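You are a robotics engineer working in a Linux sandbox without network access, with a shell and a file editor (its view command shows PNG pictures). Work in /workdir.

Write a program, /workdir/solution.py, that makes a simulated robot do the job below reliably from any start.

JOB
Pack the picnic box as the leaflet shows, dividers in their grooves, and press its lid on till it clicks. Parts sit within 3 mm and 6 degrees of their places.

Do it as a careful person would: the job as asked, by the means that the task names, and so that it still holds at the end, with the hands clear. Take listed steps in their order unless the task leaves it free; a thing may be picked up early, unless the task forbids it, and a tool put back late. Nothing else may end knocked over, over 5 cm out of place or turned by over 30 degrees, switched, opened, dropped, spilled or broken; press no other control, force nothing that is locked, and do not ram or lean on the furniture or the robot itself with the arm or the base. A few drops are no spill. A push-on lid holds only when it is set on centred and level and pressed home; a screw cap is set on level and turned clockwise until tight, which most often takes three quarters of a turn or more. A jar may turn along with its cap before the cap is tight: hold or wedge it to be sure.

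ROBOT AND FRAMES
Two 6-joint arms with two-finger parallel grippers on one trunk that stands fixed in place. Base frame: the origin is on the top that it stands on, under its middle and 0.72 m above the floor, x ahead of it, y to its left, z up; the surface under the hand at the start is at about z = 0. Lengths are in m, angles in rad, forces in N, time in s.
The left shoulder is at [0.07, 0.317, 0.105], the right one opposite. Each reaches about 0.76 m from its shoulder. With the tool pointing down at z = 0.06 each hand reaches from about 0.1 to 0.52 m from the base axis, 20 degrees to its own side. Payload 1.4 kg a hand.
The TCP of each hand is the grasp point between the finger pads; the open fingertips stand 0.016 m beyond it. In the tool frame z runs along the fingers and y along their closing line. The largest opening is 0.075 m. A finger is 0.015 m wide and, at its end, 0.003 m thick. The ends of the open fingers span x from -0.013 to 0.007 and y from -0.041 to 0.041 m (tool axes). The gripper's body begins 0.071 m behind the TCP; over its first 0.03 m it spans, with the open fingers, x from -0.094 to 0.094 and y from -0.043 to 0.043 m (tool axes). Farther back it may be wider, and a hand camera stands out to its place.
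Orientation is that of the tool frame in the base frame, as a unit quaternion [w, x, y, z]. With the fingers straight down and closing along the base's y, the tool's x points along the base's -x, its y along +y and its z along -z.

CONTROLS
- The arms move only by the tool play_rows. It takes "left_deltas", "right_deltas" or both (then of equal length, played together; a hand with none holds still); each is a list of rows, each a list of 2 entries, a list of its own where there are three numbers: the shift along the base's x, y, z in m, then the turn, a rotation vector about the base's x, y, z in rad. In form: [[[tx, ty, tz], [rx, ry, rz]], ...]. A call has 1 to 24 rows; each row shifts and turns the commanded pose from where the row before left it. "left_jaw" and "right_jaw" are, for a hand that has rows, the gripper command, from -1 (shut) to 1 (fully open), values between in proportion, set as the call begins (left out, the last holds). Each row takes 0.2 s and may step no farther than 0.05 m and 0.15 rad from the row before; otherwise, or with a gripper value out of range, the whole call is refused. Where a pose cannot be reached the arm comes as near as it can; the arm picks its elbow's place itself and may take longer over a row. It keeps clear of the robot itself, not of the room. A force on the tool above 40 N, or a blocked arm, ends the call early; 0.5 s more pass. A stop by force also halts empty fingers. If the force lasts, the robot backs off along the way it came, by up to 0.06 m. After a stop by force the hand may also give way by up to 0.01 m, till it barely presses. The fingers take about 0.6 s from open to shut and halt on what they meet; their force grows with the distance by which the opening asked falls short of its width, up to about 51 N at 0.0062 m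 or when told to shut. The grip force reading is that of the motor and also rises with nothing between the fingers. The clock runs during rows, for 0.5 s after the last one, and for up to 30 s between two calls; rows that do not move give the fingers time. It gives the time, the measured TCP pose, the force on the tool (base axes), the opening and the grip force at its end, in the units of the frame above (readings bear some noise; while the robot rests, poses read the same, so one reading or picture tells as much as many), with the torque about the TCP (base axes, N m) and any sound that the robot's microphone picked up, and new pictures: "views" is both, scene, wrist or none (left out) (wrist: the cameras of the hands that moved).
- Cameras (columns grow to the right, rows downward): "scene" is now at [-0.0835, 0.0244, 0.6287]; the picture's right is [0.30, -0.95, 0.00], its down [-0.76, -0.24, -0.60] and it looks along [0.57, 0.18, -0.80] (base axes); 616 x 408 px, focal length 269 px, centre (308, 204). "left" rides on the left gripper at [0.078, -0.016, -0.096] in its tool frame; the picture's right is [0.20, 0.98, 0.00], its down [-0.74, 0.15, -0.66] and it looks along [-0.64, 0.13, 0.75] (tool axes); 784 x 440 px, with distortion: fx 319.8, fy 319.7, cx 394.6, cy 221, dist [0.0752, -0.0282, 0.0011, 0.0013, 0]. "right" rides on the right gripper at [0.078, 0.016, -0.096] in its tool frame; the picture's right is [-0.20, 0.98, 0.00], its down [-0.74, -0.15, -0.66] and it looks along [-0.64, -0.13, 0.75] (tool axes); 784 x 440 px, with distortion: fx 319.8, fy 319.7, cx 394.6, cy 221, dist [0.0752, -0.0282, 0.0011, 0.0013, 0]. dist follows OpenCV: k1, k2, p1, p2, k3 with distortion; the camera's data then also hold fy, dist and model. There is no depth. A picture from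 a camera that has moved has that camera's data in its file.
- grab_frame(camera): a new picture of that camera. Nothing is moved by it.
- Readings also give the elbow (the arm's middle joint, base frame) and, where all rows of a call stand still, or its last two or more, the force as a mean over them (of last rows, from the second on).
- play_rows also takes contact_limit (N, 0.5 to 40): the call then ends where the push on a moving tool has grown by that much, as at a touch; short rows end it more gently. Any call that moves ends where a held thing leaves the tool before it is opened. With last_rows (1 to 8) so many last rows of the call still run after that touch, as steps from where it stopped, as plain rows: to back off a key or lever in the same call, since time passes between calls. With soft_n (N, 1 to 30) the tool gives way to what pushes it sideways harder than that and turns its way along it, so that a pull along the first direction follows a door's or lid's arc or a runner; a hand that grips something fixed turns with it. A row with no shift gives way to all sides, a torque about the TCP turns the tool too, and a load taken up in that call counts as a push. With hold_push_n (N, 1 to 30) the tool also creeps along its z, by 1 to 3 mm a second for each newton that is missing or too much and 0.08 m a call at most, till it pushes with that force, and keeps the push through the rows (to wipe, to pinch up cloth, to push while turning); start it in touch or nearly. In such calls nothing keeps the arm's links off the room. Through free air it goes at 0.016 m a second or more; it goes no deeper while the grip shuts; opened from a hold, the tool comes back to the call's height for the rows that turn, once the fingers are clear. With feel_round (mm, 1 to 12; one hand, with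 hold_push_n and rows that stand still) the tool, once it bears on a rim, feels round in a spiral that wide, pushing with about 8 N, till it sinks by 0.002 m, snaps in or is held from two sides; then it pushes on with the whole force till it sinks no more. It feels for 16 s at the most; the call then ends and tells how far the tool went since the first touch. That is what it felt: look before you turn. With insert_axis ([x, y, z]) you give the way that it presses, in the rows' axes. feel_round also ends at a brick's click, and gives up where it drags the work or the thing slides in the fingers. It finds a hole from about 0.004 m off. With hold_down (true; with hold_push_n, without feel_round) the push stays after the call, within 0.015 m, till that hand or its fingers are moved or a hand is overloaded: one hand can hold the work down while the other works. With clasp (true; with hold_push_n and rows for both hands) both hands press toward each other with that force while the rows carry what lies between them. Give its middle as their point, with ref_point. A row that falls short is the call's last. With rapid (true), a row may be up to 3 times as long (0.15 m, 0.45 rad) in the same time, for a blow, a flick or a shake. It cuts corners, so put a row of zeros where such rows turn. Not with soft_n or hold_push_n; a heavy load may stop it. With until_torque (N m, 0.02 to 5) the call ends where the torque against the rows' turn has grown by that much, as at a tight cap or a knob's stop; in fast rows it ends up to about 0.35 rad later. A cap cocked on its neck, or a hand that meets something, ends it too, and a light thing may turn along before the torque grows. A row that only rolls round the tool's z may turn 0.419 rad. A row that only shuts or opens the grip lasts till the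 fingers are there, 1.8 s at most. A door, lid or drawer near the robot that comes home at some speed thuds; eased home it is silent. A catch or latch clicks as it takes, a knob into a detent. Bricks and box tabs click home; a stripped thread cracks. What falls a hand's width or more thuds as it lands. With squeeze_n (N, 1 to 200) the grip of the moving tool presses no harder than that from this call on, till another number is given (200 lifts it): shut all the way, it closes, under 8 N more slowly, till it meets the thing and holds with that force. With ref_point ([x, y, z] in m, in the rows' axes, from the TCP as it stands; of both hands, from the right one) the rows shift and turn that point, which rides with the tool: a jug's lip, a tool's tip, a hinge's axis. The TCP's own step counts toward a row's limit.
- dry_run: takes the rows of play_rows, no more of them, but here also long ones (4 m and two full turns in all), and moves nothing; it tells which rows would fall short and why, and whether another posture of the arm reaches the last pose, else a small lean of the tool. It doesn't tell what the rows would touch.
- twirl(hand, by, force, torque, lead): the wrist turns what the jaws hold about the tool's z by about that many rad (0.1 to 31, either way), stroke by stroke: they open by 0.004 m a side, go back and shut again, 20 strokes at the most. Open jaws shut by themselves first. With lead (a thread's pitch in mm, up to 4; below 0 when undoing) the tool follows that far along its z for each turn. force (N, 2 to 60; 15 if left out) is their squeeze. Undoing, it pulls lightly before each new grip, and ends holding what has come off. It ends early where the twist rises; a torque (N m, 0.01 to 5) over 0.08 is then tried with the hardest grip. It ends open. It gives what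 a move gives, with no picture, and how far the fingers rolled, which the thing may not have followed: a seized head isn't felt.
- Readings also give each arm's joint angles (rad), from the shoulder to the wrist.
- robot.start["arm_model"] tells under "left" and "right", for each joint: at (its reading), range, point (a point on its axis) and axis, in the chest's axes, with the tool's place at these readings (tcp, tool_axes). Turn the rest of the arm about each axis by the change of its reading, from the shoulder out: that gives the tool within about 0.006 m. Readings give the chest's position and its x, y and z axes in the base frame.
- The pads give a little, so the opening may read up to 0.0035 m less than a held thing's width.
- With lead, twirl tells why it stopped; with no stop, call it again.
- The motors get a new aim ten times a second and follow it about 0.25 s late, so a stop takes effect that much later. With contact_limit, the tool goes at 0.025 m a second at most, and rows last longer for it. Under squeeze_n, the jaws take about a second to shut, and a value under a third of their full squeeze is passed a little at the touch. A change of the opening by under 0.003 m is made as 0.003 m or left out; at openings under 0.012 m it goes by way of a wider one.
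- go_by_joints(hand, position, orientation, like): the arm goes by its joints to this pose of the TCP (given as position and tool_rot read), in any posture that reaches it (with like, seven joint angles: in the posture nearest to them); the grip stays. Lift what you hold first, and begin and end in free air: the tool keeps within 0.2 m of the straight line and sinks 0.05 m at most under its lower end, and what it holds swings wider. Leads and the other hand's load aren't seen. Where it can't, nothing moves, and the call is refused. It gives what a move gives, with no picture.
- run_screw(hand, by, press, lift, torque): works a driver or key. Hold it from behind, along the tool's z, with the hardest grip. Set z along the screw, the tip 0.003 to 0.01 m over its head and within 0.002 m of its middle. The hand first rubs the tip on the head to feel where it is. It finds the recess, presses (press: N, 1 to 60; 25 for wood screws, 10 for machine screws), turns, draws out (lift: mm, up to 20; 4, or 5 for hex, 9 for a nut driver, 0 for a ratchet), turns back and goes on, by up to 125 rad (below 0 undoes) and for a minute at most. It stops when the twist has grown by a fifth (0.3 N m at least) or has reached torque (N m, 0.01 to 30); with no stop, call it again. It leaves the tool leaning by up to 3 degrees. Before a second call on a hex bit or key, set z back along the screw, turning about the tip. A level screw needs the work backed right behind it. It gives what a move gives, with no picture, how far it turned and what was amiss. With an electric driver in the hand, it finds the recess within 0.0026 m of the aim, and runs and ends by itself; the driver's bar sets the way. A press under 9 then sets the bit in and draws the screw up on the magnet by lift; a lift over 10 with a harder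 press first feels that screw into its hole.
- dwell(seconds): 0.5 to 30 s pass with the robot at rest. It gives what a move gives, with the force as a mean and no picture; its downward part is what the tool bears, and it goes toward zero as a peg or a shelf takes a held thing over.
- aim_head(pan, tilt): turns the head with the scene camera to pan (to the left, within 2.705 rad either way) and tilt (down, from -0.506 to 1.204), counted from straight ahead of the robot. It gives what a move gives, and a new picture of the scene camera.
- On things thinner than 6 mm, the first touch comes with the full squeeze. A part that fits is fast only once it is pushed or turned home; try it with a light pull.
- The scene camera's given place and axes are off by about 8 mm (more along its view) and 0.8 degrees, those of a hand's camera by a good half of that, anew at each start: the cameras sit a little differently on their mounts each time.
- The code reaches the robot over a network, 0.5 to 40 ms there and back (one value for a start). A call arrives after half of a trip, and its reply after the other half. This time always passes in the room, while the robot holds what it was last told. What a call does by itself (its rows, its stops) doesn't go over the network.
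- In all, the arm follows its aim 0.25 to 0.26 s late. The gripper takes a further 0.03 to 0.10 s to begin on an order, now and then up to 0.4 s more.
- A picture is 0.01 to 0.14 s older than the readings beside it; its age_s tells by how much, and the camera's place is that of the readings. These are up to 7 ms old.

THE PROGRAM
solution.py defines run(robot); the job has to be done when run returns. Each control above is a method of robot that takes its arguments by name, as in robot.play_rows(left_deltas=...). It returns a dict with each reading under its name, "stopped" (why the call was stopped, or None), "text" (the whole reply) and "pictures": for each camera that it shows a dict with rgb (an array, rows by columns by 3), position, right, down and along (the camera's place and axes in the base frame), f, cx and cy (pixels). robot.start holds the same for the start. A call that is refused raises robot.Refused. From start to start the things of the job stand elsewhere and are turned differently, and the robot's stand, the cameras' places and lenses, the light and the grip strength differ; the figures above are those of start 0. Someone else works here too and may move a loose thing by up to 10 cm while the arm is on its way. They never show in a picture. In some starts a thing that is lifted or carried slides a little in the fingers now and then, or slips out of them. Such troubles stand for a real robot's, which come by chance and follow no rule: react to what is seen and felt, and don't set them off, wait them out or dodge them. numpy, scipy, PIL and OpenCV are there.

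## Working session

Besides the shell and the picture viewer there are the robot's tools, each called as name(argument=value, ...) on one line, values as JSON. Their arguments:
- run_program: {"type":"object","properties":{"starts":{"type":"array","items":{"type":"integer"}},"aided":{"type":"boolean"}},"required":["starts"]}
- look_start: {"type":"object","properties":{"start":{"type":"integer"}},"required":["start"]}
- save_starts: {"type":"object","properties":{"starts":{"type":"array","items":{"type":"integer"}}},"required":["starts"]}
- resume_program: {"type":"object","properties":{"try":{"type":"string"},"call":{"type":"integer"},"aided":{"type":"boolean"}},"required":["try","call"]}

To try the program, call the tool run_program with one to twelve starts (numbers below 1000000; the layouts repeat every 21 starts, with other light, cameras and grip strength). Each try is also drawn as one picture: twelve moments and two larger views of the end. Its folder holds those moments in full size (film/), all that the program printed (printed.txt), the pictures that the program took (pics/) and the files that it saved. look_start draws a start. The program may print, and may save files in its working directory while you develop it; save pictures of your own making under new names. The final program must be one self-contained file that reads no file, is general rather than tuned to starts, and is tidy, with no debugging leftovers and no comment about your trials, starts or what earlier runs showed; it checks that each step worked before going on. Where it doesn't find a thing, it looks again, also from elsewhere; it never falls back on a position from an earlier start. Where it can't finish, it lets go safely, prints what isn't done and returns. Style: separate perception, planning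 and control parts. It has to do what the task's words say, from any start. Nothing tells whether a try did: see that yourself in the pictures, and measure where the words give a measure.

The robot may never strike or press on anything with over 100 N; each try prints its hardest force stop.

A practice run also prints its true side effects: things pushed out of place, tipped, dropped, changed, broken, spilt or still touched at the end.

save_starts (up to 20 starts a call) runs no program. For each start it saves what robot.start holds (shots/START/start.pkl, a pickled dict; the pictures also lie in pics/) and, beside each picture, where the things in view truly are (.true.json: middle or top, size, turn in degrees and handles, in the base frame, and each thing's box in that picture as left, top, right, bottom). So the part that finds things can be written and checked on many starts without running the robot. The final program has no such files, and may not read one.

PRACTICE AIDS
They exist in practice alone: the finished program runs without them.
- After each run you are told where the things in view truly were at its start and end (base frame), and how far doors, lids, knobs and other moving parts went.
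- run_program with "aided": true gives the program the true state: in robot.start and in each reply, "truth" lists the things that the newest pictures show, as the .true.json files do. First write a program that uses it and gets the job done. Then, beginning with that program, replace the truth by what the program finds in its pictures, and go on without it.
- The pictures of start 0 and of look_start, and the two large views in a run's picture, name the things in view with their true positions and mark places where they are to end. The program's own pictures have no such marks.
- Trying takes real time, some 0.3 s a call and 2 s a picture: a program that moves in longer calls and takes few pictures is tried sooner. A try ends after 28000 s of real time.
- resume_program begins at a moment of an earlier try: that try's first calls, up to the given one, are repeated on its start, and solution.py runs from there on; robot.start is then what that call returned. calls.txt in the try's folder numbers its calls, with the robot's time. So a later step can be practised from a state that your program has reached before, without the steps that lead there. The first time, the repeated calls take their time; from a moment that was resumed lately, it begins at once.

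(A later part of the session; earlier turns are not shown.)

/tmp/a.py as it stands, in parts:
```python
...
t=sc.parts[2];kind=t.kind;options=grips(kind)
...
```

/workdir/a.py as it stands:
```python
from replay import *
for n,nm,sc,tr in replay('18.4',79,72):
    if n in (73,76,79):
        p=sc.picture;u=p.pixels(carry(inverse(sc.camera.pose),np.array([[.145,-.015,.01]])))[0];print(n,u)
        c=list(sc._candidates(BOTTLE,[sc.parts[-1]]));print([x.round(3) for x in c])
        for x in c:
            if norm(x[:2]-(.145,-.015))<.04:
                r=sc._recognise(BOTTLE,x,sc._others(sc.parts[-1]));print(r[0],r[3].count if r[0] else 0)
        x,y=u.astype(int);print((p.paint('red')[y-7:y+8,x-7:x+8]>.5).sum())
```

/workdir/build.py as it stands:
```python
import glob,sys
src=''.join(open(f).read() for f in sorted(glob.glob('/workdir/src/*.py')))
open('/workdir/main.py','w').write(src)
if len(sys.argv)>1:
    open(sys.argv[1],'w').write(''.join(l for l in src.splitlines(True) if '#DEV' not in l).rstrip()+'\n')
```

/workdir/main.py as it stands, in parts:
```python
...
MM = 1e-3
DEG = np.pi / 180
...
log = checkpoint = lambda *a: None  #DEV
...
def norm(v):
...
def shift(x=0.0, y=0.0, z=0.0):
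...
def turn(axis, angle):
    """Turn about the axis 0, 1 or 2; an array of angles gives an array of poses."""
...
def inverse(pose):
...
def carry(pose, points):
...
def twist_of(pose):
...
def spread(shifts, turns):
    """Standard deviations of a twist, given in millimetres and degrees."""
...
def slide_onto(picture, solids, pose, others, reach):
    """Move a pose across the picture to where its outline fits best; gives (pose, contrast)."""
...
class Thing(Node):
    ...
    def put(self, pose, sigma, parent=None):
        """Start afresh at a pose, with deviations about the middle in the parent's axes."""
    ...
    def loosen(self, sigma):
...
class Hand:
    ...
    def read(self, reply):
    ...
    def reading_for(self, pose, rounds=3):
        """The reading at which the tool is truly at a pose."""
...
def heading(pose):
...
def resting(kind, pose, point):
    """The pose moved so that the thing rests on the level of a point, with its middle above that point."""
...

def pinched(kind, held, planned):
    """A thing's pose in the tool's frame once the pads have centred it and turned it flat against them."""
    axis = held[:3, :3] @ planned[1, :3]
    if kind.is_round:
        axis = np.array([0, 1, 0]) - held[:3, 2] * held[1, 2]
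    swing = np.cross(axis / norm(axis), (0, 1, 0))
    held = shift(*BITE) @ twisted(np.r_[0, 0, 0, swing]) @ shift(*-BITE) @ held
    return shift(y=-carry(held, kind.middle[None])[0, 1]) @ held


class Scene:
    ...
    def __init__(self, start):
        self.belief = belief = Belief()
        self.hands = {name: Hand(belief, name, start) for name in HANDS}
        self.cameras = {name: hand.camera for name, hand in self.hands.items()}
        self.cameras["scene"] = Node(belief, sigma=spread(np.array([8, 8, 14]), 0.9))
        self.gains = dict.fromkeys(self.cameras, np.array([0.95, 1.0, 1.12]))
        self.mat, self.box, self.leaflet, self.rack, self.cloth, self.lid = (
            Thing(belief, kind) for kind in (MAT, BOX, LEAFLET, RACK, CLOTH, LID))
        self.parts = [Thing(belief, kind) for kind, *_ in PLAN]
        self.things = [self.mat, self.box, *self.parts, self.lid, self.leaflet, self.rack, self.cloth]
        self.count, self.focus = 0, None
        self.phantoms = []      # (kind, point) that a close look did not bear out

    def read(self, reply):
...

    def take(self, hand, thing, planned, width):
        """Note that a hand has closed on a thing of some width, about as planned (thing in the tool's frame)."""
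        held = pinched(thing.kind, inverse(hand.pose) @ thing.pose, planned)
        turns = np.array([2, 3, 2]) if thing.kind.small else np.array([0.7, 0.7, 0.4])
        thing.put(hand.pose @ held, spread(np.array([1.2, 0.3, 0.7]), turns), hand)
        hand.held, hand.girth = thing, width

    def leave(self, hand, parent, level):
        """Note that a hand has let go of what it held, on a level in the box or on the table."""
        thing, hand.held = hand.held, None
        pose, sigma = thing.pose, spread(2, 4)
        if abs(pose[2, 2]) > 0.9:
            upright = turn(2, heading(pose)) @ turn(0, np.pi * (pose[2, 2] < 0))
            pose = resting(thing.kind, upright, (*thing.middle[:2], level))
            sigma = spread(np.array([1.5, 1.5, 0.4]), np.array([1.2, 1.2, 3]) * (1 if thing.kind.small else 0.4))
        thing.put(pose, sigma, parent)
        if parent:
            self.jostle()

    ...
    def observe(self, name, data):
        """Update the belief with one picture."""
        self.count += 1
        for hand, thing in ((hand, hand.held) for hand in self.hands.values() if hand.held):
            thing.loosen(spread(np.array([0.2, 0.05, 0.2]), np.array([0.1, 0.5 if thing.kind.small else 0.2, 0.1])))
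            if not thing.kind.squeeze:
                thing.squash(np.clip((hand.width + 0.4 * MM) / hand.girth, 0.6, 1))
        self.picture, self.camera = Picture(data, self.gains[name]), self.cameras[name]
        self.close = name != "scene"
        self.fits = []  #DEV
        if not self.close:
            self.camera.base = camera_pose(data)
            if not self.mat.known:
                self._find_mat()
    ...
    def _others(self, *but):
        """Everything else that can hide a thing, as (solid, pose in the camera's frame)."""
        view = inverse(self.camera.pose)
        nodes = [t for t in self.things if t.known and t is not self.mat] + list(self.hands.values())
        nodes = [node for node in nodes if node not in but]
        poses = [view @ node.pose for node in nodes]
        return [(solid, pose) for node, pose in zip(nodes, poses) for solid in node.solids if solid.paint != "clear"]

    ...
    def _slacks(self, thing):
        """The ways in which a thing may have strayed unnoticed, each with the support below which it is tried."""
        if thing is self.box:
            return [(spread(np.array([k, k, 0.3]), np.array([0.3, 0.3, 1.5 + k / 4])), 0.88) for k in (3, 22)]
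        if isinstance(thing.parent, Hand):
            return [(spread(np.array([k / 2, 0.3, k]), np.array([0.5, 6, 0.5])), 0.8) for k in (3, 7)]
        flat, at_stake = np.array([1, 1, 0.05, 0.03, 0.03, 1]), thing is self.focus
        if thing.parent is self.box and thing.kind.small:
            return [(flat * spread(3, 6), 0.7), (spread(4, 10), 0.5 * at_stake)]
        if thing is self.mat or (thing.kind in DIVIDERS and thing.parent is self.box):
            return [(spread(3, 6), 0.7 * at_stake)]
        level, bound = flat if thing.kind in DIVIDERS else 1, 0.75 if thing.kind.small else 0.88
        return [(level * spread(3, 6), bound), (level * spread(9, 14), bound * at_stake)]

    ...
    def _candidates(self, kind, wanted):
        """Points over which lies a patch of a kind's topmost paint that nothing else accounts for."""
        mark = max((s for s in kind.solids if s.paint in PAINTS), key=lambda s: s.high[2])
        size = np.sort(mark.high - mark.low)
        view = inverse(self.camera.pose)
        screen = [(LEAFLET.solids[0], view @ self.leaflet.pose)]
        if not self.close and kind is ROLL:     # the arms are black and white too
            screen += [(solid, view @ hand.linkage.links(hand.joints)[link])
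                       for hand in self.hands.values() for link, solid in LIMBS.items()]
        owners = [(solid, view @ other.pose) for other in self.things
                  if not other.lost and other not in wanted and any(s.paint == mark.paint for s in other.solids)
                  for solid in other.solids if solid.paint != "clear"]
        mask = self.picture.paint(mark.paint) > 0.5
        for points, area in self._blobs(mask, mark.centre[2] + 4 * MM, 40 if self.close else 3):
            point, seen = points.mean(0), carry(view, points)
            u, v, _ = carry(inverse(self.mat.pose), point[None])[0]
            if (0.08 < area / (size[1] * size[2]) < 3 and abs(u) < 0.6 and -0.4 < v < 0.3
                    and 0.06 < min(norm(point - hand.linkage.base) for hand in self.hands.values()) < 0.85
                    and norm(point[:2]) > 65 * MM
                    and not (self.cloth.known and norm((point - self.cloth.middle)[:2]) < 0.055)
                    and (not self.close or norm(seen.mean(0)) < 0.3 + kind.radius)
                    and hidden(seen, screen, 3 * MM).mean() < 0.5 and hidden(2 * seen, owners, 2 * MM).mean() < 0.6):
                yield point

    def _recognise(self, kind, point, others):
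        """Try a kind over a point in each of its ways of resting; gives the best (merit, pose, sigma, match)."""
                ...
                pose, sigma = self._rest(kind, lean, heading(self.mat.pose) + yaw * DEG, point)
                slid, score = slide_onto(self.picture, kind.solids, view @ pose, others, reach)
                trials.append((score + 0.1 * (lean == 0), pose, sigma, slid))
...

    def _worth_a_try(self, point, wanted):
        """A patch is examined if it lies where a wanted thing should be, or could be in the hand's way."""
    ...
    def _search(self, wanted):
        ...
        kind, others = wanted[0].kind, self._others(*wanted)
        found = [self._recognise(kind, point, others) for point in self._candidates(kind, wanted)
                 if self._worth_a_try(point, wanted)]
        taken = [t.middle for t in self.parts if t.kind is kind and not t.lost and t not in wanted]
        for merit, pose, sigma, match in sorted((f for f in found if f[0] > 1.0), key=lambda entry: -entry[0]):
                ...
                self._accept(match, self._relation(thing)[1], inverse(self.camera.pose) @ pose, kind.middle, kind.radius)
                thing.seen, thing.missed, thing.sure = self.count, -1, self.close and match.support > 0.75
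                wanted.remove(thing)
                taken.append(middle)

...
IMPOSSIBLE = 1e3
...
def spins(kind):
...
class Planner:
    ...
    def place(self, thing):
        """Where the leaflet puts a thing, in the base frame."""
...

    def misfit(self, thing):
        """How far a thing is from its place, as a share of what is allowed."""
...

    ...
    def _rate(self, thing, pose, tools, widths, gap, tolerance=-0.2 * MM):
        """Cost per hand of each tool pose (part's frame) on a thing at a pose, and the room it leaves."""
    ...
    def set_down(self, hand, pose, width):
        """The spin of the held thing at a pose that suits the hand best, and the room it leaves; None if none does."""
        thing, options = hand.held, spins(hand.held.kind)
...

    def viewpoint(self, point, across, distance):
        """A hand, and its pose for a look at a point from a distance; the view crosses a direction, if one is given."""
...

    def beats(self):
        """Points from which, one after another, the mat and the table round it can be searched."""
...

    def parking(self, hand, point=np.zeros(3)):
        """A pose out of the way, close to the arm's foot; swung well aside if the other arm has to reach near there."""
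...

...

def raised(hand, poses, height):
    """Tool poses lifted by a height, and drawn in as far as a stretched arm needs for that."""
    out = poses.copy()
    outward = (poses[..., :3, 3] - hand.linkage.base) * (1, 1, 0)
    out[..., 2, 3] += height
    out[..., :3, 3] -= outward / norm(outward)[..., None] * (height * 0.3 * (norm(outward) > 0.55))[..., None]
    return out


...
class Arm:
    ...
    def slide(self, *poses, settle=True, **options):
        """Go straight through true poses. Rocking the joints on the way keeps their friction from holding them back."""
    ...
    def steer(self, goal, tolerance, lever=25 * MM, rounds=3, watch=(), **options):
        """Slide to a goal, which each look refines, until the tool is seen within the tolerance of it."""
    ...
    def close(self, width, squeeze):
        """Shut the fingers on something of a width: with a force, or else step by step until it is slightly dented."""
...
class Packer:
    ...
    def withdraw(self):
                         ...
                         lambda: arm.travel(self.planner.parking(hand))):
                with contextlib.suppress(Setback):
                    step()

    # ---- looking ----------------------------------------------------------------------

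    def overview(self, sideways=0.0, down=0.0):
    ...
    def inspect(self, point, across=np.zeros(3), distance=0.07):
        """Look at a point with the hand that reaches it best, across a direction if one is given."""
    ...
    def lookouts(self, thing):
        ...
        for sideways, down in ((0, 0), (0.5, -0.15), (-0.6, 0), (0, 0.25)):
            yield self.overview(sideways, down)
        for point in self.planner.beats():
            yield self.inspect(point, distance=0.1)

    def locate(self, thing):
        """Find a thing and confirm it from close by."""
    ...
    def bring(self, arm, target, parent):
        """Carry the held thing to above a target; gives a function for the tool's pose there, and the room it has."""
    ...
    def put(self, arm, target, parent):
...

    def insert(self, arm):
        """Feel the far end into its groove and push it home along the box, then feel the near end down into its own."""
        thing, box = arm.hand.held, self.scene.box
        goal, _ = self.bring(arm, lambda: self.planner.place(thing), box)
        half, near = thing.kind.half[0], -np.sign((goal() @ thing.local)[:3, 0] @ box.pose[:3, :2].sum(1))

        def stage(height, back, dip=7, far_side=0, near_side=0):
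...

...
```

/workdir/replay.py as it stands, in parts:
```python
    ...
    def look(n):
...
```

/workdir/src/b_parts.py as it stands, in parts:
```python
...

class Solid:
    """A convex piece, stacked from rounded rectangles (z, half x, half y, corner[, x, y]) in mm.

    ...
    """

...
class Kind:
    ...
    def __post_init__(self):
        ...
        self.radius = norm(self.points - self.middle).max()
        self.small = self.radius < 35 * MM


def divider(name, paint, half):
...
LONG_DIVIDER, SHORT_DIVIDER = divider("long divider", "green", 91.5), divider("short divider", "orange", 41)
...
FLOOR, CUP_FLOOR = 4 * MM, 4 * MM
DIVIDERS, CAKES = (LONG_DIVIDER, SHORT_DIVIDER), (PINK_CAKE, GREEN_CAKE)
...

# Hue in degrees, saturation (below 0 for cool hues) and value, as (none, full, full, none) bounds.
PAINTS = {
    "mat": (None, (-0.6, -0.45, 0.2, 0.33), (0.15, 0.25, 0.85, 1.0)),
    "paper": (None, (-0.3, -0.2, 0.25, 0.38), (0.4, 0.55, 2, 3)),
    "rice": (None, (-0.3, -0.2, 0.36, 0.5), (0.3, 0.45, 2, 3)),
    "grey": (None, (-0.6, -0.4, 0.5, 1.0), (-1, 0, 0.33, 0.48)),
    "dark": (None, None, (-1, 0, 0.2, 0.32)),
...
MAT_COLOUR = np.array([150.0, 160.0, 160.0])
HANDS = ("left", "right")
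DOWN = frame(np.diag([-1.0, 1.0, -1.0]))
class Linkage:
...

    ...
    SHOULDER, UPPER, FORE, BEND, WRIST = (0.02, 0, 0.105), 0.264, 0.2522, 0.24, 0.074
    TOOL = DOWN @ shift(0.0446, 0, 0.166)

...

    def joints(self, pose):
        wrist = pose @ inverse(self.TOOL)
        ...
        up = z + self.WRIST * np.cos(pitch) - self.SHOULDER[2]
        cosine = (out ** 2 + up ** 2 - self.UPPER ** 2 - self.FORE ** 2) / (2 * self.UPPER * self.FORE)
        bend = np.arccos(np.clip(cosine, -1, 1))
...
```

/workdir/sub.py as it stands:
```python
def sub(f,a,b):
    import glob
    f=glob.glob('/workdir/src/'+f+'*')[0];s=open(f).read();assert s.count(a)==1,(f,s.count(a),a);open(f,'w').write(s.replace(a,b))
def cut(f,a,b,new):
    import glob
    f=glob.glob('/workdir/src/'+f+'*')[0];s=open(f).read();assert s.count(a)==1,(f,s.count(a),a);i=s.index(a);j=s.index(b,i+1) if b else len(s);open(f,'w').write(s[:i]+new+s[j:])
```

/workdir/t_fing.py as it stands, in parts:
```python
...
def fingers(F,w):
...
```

View /workdir/v/a.png

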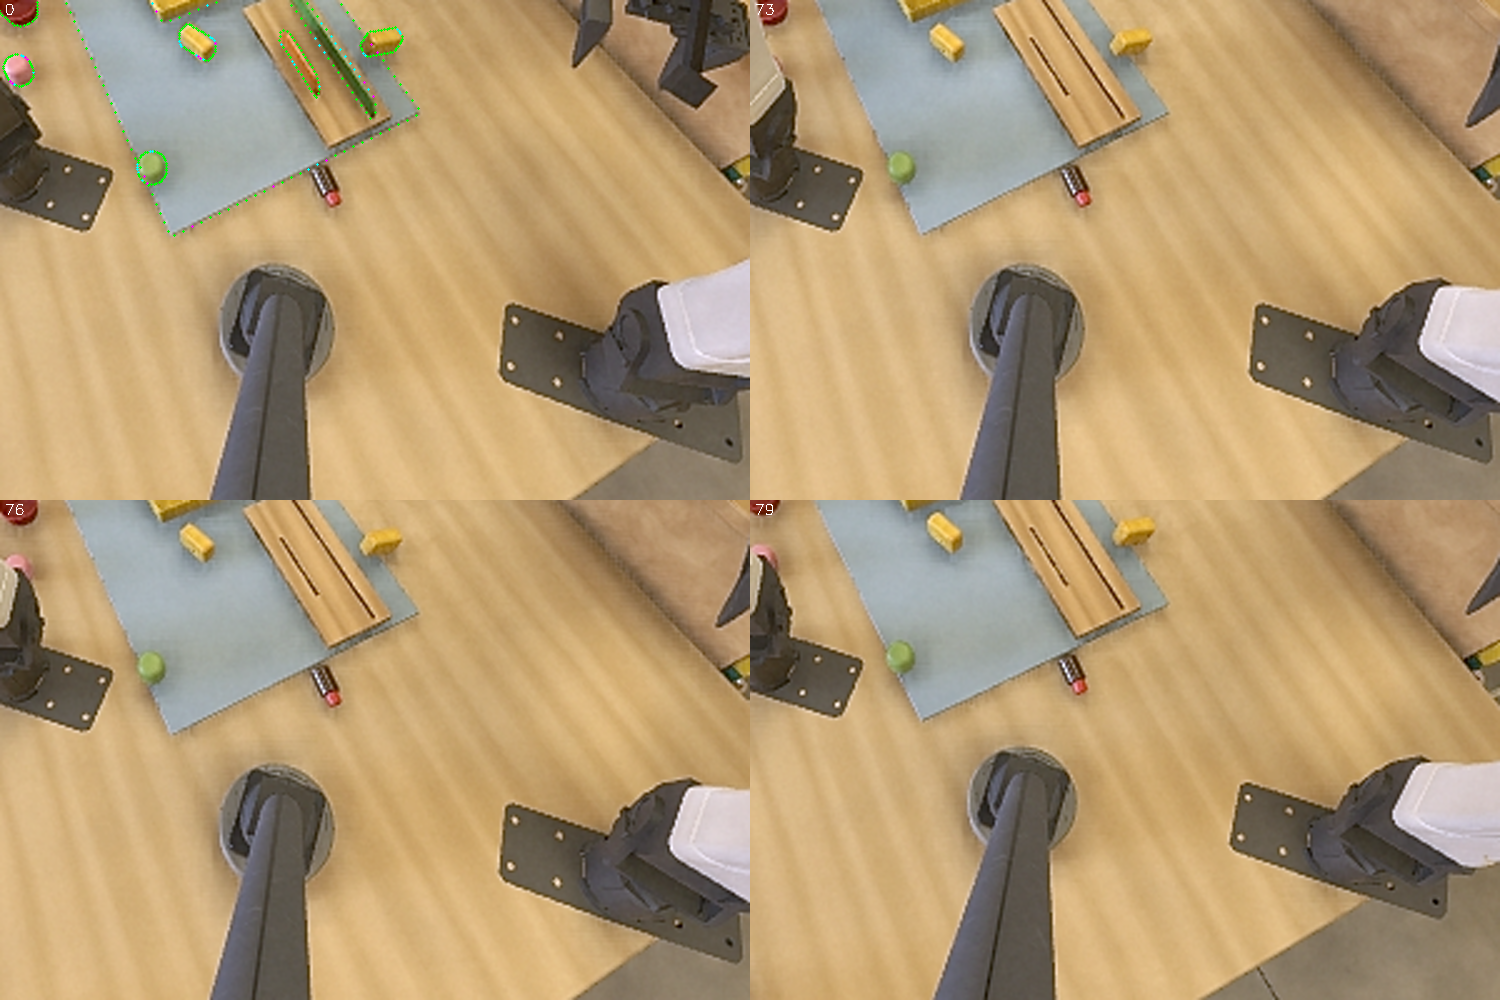

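```bash
cd /workdir; cat > e.py <<'E'
from sub import *
sub('b','''        self.small = self.radius < 35 * MM
''','''        self.small = self.radius < 35 * MM
        self.mark = max(self.solids, key=lambda s: (s.paint in PAINTS, s.high[2]))    # the piece it is spotted by
''')
# paints must precede the kinds
s=open('/workdir/src/b_parts.py').read()
i=s.index('# Hue in degrees');j=s.index('HANDS = (')
blk=s[i:j];s=s[:i]+s[j:];k=s.index('class Solid:');s=s[:k]+blk+'\n\n'+s[k:]
open('/workdir/src/b_parts.py','w').write(s)
cut('b','    def joints(self, pose):','        cosine = (out','''    def _planar(self, pose):
        """The arm's swing, the wrist's pose and pitch in the arm's plane, and the forearm's end from the shoulder."""
        wrist = pose @ inverse(self.TOOL)
        x, y, z = np.moveaxis(wrist[..., :3, 3] - self.base, -1, 0)
        swing = np.arctan2(y, x)
        rest = turn(2, -swing) @ wrist
        pitch = np.arctan2(rest[..., 0, 2], rest[..., 2, 2])
        out = np.hypot(x, y) + self.WRIST * np.sin(pitch) - self.SHOULDER[0]
        return swing, rest, pitch, out, z + self.WRIST * np.cos(pitch) - self.SHOULDER[2]

    def overreach(self, pose):
        """The level shift that brings a pose near enough for the elbow to stay bent."""
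        swing, _, _, out, up = self._planar(pose)
        excess = (out - np.sqrt((self.SPAN ** 2 - up ** 2).clip(0))).clip(0)
        return -excess[..., None] * np.stack([np.cos(swing), np.sin(swing), 0 * swing], -1)

    def joints(self, pose):
        swing, rest, pitch, out, up = self._planar(pose)
''')
sub('b','''    TOOL = DOWN''','''    SPAN = 0.511
    TOOL = DOWN''')
cut('e','def raised(hand, poses, height):',None,'''def raised(hand, poses, height):
    """Tool poses lifted by a height, and drawn in as far as a stretched arm needs for that."""
    lifted = shift(z=height) @ poses
    lifted[..., :3, 3] += hand.linkage.overreach(lifted @ inverse(poses) @ hand.reading_for(poses, rounds=1))
    return lifted
''')
sub('d','''        mark = max((s for s in kind.solids if s.paint in PAINTS), key=lambda s: s.high[2])
        size = np.sort(mark.high - mark.low)
''','''        mark, size = kind.mark, np.sort(kind.mark.high - kind.mark.low)
''')
sub('d','''        view = inverse(self.camera.pose)
        reach = np.clip(''','''        view, eye = inverse(self.camera.pose), self.camera.pose[:3, 3]
        reach = np.clip(''')
sub('d','''                slid, score = slide_onto(''','''                mark = carry(pose, kind.mark.centre[None])[0]
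                pose[:3, 3] += eye + (point - eye) * (mark[2] - eye[2]) / (point[2] - eye[2]) - mark
                slid, score = slide_onto(''')
sub('d','''        found = [self._recognise(kind, point, others) for point in self._candidates(kind, wanted)
                 if self._worth_a_try(point, wanted)]
''','''        points = [point for point in self._candidates(kind, wanted) if self._worth_a_try(point, wanted)]
        found = [self._recognise(kind, point, others) for point in points]
        if not self.close:
            self.hints.setdefault(kind, []).extend(points)
''')
sub('d','''        self.phantoms = []      #''','''        self.hints = {}         # by kind, the points where the scene camera has seen its paint
        self.phantoms = []      #''')
sub('d','''                thing.seen, thing.missed, thing.sure = self.count, -1, self.close and match.support > 0.75
''','''                thing.seen, thing.missed = self.count, -1
                thing.sure = self.close and (thing is self.focus and match.support > 0.92 if kind in DIVIDERS else match.support > 0.75)
''')
sub('d','''            thing.loosen(spread(np.array([0.2, 0.05, 0.2]), np.array([0.1, 0.5 if thing.kind.small else 0.2, 0.1])))
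''','''            thing.loosen(spread(np.array([0.2, 0.05, 0.2]), np.array([0.1, 0.5, 0.1])) * in_sight(thing.kind))
''')
sub('d','''            return [(spread(np.array([k / 2, 0.3, k]), np.array([0.5, 6, 0.5])), 0.8) for k in (3, 7)]
''','''            return [(spread(np.array([k / 2, 0.3, k]), np.array([0.5, 6, 0.5])) * in_sight(thing.kind), 0.8) for k in (3, 7)]
''')
sub('d','''        thing.put(hand.pose @ held, spread(np.array([1.2, 0.3, 0.7]), turns), hand)
''','''        thing.put(hand.pose @ held, spread(np.array([1.2, 0.3, 0.7]), turns) * in_sight(thing.kind), hand)
''')
sub('d','''def pinched(''','''def in_sight(kind):
    """How far the hand's camera is trusted with each way of shifting in the fingers; it sees a divider edge on."""
    return np.array([0.2, 1, 0.5, 1, 0.05, 1]) if kind in DIVIDERS else np.ones(6)


def pinched(''')
sub('d','''    def leave(self, hand, parent, level):''','''    def seat(self, hand, level):
        """Note that what a hand holds has been pushed flat against the floor of the box."""
        thing = hand.held
        there = inverse(self.box.pose) @ thing.pose
        pose = self.box.pose @ resting(thing.kind, turn(2, heading(there)), (*carry(there, thing.kind.middle[None])[0, :2], level))
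        self.take(hand, thing, inverse(hand.pose) @ pose, hand.girth, pose)

    def leave(self, hand, parent, level):''')
sub('d','def take(self, hand, thing, planned, width):','def take(self, hand, thing, planned, width, pose=None):')
sub('d','inverse(hand.pose) @ thing.pose, planned)','inverse(hand.pose) @ (thing.pose if pose is None else pose), planned)')
sub('f','''            yield self.overview(sideways, down)
        for point in self.planner.beats():
''','''            yield self.overview(sideways, down)
        for point in self.planner.beats(thing):
''')
cut('e','    def beats(self):','    def parking','''    def beats(self, thing):
        """Points to search from close by: where a thing's paint was seen from afar, then all over and round the mat."""
        points = []
        for hint in self.scene.hints.pop(thing.kind, [])[::-1]:
            taken = points + [t.middle for t in self.scene.parts if t.sure]
            if all(norm((hint - point)[:2]) > 0.025 for point in taken):
                points.append(hint)
        steps = np.linspace(-0.4, 0.4, 5)
        sweep = [(u, 0.05, 0.02) for u in steps] + [(u, -0.17, 0.02) for u in steps[::-1]]
        return points[:5] + (list(carry(self.scene.mat.pose, np.array(sweep))) if self.scene.mat.known else [])

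''')
sub('f','''            yield self.inspect(point, distance=0.1)

''','''            with contextlib.suppress(Setback):
                self.inspect(point, distance=0.1)
            yield

''')
sub('e','''    def misfit(self, thing):''','''    def stands(self, thing):
        """Two slanting poses in which a divider can be stood on the box's floor, clear of the grooves."""
        middle = self.scene.box.pose @ shift(0 if thing.kind is LONG_DIVIDER else -40 * MM, -24.5 * MM, FLOOR)
        along = heading(self.place(thing)) - heading(middle)
        return [middle @ turn(2, along + slant * DEG) for slant in (-22, 22)]

    def misfit(self, thing):''')
sub('f','''    def insert(self, arm):
''','''    def square(self, arm):
        """Press the held divider on the box's floor in a light grip, so that it sits square in the fingers."""
        thing, box = arm.hand.held, self.scene.box
        ratings = [self.planner.set_down(arm.hand, pose, self.move.width) for pose in self.planner.stands(thing)]
        side = np.argmin([rating[2] if rating else np.inf for rating in ratings])
        goal, _ = self.bring(arm, lambda: self.planner.stands(thing)[side], box)
        arm.steer(lambda: goal(shift(z=14 * MM)), 2 * MM, watch=[box])
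        arm.slide(goal(shift(z=-3 * MM)), settle=False, opening=0, squeeze_n=5)
        arm.close(self.move.width, thing.kind.squeeze)
        arm.look()
        self.scene.seat(arm.hand, FLOOR)

    def insert(self, arm):
''')
sub('f','''        thing, box = arm.hand.held, self.scene.box
        goal, _ = self.bring(arm, lambda: self.planner.place(thing), box)
        half,''','''        thing, box = arm.hand.held, self.scene.box
        self.square(arm)
        goal, _ = self.bring(arm, lambda: self.planner.place(thing), box)
        half,''')
cut('e','        """The spin of the held thing at a pose that suits','    def viewpoint','''        """The spin of the held thing at a pose that suits the hand best, its room and its cost; None if none does."""
        thing, options = hand.held, spins(hand.held.kind)
        costs, room = self._rate(thing, pose, options @ inverse(thing.local), width, 1.5 * MM, tolerance=1.5 * MM)
        cost = costs[self.hands.index(hand)]
        return (options[cost.argmin()], room[cost.argmin()], cost.min()) if cost.min() < IMPOSSIBLE else None

''')
sub('f','''        self.scene.seat(arm.hand, FLOOR)
''','''        self.scene.seat(arm.hand, FLOOR)
        log("   seated", twist_of(arm.hand.held.local @ self.move.tool) * 1e3, arm.hand.force)  #DEV
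''')
E
python3 e.py; python3 build.py; python3 a.py; cat t_scene.py | head -30
```

```text
from main import *
import pickle,glob,time,json,sys
from mont import mont
from viz import draw
np.set_printoptions(linewidth=200,suppress=True,precision=1)
ims=[];lab=[]
NAME={'roll':'seaweed rice roll','blue cup':'fluted cup','red cup':'fluted cup','pink cake':'rice cake','green cake':'rice cake','omelette':'omelette slice','bottle':'sauce bottle','lid':'snap lid'}
for d in (['shots/'+a for a in sys.argv[1:]] or sorted(glob.glob('shots/*'),key=lambda s:int(s[6:]))):
    st=pickle.load(open(d+'/start.pkl','rb'));sc=Scene(st);t=time.time();sc.observe('scene',st['pictures']['scene']);t=time.time()-t
    tr=[th for th in json.load(open(d+'/pics/000_scene.true.json'))['things'] if 'size' in th];o='';errs=[]
    straight=st['left_position'][0]>.3
    tr+=[dict(name='box',centre=[.36,-.102,.019] if straight else [.394,.239,.019],yaw=-90 if straight else -135),dict(name='mat',centre=[.35,-.03,.003] if straight else [.438,.297,.003],yaw=-90 if straight else -135)]
    if sc.mat.known:
        X=shift(*tr[-1]['centre'][:2])@turn(2,tr[-1]['yaw']*DEG)@inverse(sc.mat.pose);o+=' (%.0f)'%(norm(X[:3,:3]@sc.mat.middle+X[:3,3]-sc.mat.middle)*1e3)
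    for th in [sc.mat,sc.box,*sc.parts,sc.lid]:
        c=[x for x in tr if x['name']==NAME.get(th.kind.name,th.kind.name)]
        if not th.known: o+=f' -{th.kind.name}';continue
        if not c: o+=f' ?{th.kind.name}';continue
        mid=carry(X,th.middle[None])[0];x=min(c,key=lambda x:norm(np.array(x['centre'])-mid));e=norm(np.array(x['centre'])-mid)*1e3;errs.append(e)
        dy=(heading(th.pose)/DEG-x['yaw']+90)%180-90 if th.kind.radius>.035 else 0
        if e>10 or abs(dy)>6: o+=f' !{th.kind.name}({e:.0f},{dy:.0f})'
        else: tr.remove(x)
    print(d[6:],f'{t:.1f}s err {np.median(errs or [0]):.1f}',o,'| left:',[x['name'][-5:] for x in tr if 'box' in x and x['name'] in NAME.values()]);ims.append(draw(sc,1.5));lab.append(d)
mont(ims[:4],'v/a.png',2,1,labels=lab)Traceback (most recent call last):
  File "/workdir/a.py", line 2, in <module>
    for n,nm,sc,tr in replay('18.4',79,72):
                      ~~~~~~^^^^^^^^^^^^^^
  File "/workdir/replay.py", line 28, in replay
    t=time.time();sc.observe(nm,data);sc.dt=time.time()-t;yield n,nm,sc,truth
                  ~~~~~~~~~~^^^^^^^^^
  File "/workdir/main.py", line 901, in observe
    self._search([t for t in sought if t.kind is kind])
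    ~~~~~~~~~~~~^^^^^^^^^^^^^^^^^^^^^^^^^^^^^^^^^^^^^^^
  File "/workdir/main.py", line 1148, in _search
    self.hints.setdefault(kind, []).extend(points)
    ^^^^^^^^^^
AttributeError: 'Scene' object has no attribute 'hints'. Did you mean: 'fits'?
```

```bash
cd /workdir && ls && wc -l src/*.py && cat rec.py && cat a.py && cat solution.py
```

```text
__pycache__
a.py
b.py
ba0.py
build.py
col.py
dev.py
e.py
fing.py
fit0.py
held.py
jt.py
lag.py
lag2.py
lg.py
lg.sh
main.py
mont.py
pics
pk.py
probe.py
rd.py
rec.py
rect.py
replay.py
runs
rv.py
shots
smoke.py
snap.py
sol_rec.py
solution.py
src
start0
sub.py
t_fing.py
t_fing2.py
t_log.py
t_plan.py
t_scene.py
tr.py
tune.py
v
viz.py
zm.py
zoom.py
    91 src/a_geom.py
   252 src/b_parts.py
   253 src/c_image.py
   587 src/d_scene.py
   347 src/e_plan.py
   532 src/f_control.py
  2062 total
"""dev recorder: logs calls, snapshots the scene before each observe, checkpoints the packer."""
import pickle,io,os,time,sys,numpy as np
import main as M,cv2
cv2.setNumThreads(1)
np.set_printoptions(linewidth=200,suppress=True,precision=1)
SHARED={n:v for n,v in vars(M).items() if isinstance(v,(M.Kind,M.Solid))}
for n,v in list(SHARED.items()):
    if isinstance(v,M.Kind):
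        SHARED[n+'.solids']=v.solids
IDS={id(v):n for n,v in SHARED.items()}
class P(pickle.Pickler):
    def persistent_id(s,o):
        if id(o) in IDS: return IDS[id(o)]
        if isinstance(o,Rec): return 'robot'
        if isinstance(o,(M.Picture,M.Match)): return 'none'
class U(pickle.Unpickler):
    robot=None
    def persistent_load(s,k): return s.robot if k=='robot' else None if k=='none' else SHARED[k]
def save(o,f):
    with open(f,'wb') as h: P(h,4).dump(o)
def load(f,robot=None):
    u=U(open(f,'rb'));u.robot=robot;o=u.load()
    sc=o[0] if isinstance(o,tuple) else o.scene
    for h in sc.hands.values(): h.solids=M.finger_solids(h.width)
    for t in sc.things:
        t.solids=t.kind.solids

    return o
EVENTS=('take','leave','jostle','lose','refute')
class Rec:
    def __init__(s,robot,n=0):
        s.r=robot;s.start=robot.start;s.Refused=robot.Refused;s.n=n;s.clock=0;s.depth=0;os.makedirs('snap',exist_ok=True);s.f=open('log.pkl','wb');s.truth=robot.start.get('truth');s.keep('start',{},robot.start)
    def keep(s,name,kw,r):
        q={k:v for k,v in r.items() if k!='pictures'};pickle.dump((s.n,name,kw,q),s.f);s.f.flush();s.clock=r.get('clock',s.clock);s.truth=r.get('truth',s.truth)
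    def __getattr__(s,name):
        def call(**kw):
            r=getattr(s.r,name)(**kw);s.n+=1;s.keep(name,kw,r);return r
        return call
def install(rec):
    out=open('dev.txt','w');t0=time.time()
    def log(*a): print(f'{rec.n:4d} {rec.clock:6.1f} {time.time()-t0:5.0f}',*a,file=out,flush=True)
    M.log=log
    obs=M.Scene.observe
    def observe(sc,name,data):
        save((sc,name,data,rec.truth),f'snap/{rec.n:04d}{name[0]}.pkl');t=time.process_time();obs(sc,name,data)
        log('  look',name,f'{time.process_time()-t:.1f}s',' | '.join(f'{k[:16]} {m.support:.2f}/{m.count}' if m else k for k,m in sc.fits if m or k=='WIDE'))
    M.Scene.observe=observe
    for nm in EVENTS:
        def wrap(nm,f):
            def g(sc,*a):
                rec.depth+=1
                if rec.depth==1: pickle.dump((rec.n,'event',nm,[('T',sc.things.index(x)) if isinstance(x,M.Thing) else ('H',x.name) if isinstance(x,M.Hand) else ('V',x) for x in a]),rec.f)
                try: return f(sc,*a)
                finally: rec.depth-=1
            return g
        if hasattr(M.Scene,nm): setattr(M.Scene,nm,wrap(nm,getattr(M.Scene,nm)))
    def checkpoint(pk,thing):
        log('=== ',thing.kind.name);save(pk,f'snap/cp{rec.n:04d}.pkl')
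    M.checkpoint=checkpoint
    return log
def start_no():
    import re
    for p in [os.getcwd()]+list(os.environ.values()):
        m=re.search(r'start(\d+)',p)
        if m: return int(m[1])
def run(robot,resume=None,only=None):
    rec=Rec(robot,int(resume[-8:-4]) if resume else 0);log=install(rec)
    try:
        if resume:
            pk=load(resume,rec);pk.finish()
        elif only is not None:
            pk=M.Packer(rec);pk.reviewed=True;pk.reviews=9;M.Packer.review=lambda s: s.locate(s.scene.box)
            for t in pk.scene.parts: t.packed=not any(k in t.kind.name for k in only)
            pk.run()
        else: M.run(rec)
    finally: log('end')
from replay import *
for n,nm,sc,tr in replay('18.4',79,72):
    if n in (73,76,79):
        p=sc.picture;u=p.pixels(carry(inverse(sc.camera.pose),np.array([[.145,-.015,.01]])))[0];print(n,u)
        c=list(sc._candidates(BOTTLE,[sc.parts[-1]]));print([x.round(3) for x in c])
        for x in c:
            if norm(x[:2]-(.145,-.015))<.04:
                r=sc._recognise(BOTTLE,x,sc._others(sc.parts[-1]));print(r[0],r[3].count if r[0] else 0)
        x,y=u.astype(int);print((p.paint('red')[y-7:y+8,x-7:x+8]>.5).sum())
import sys; sys.path.insert(0,'/workdir')
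import rec
def run(robot): rec.run(robot,only=['divider','bottle'])
```

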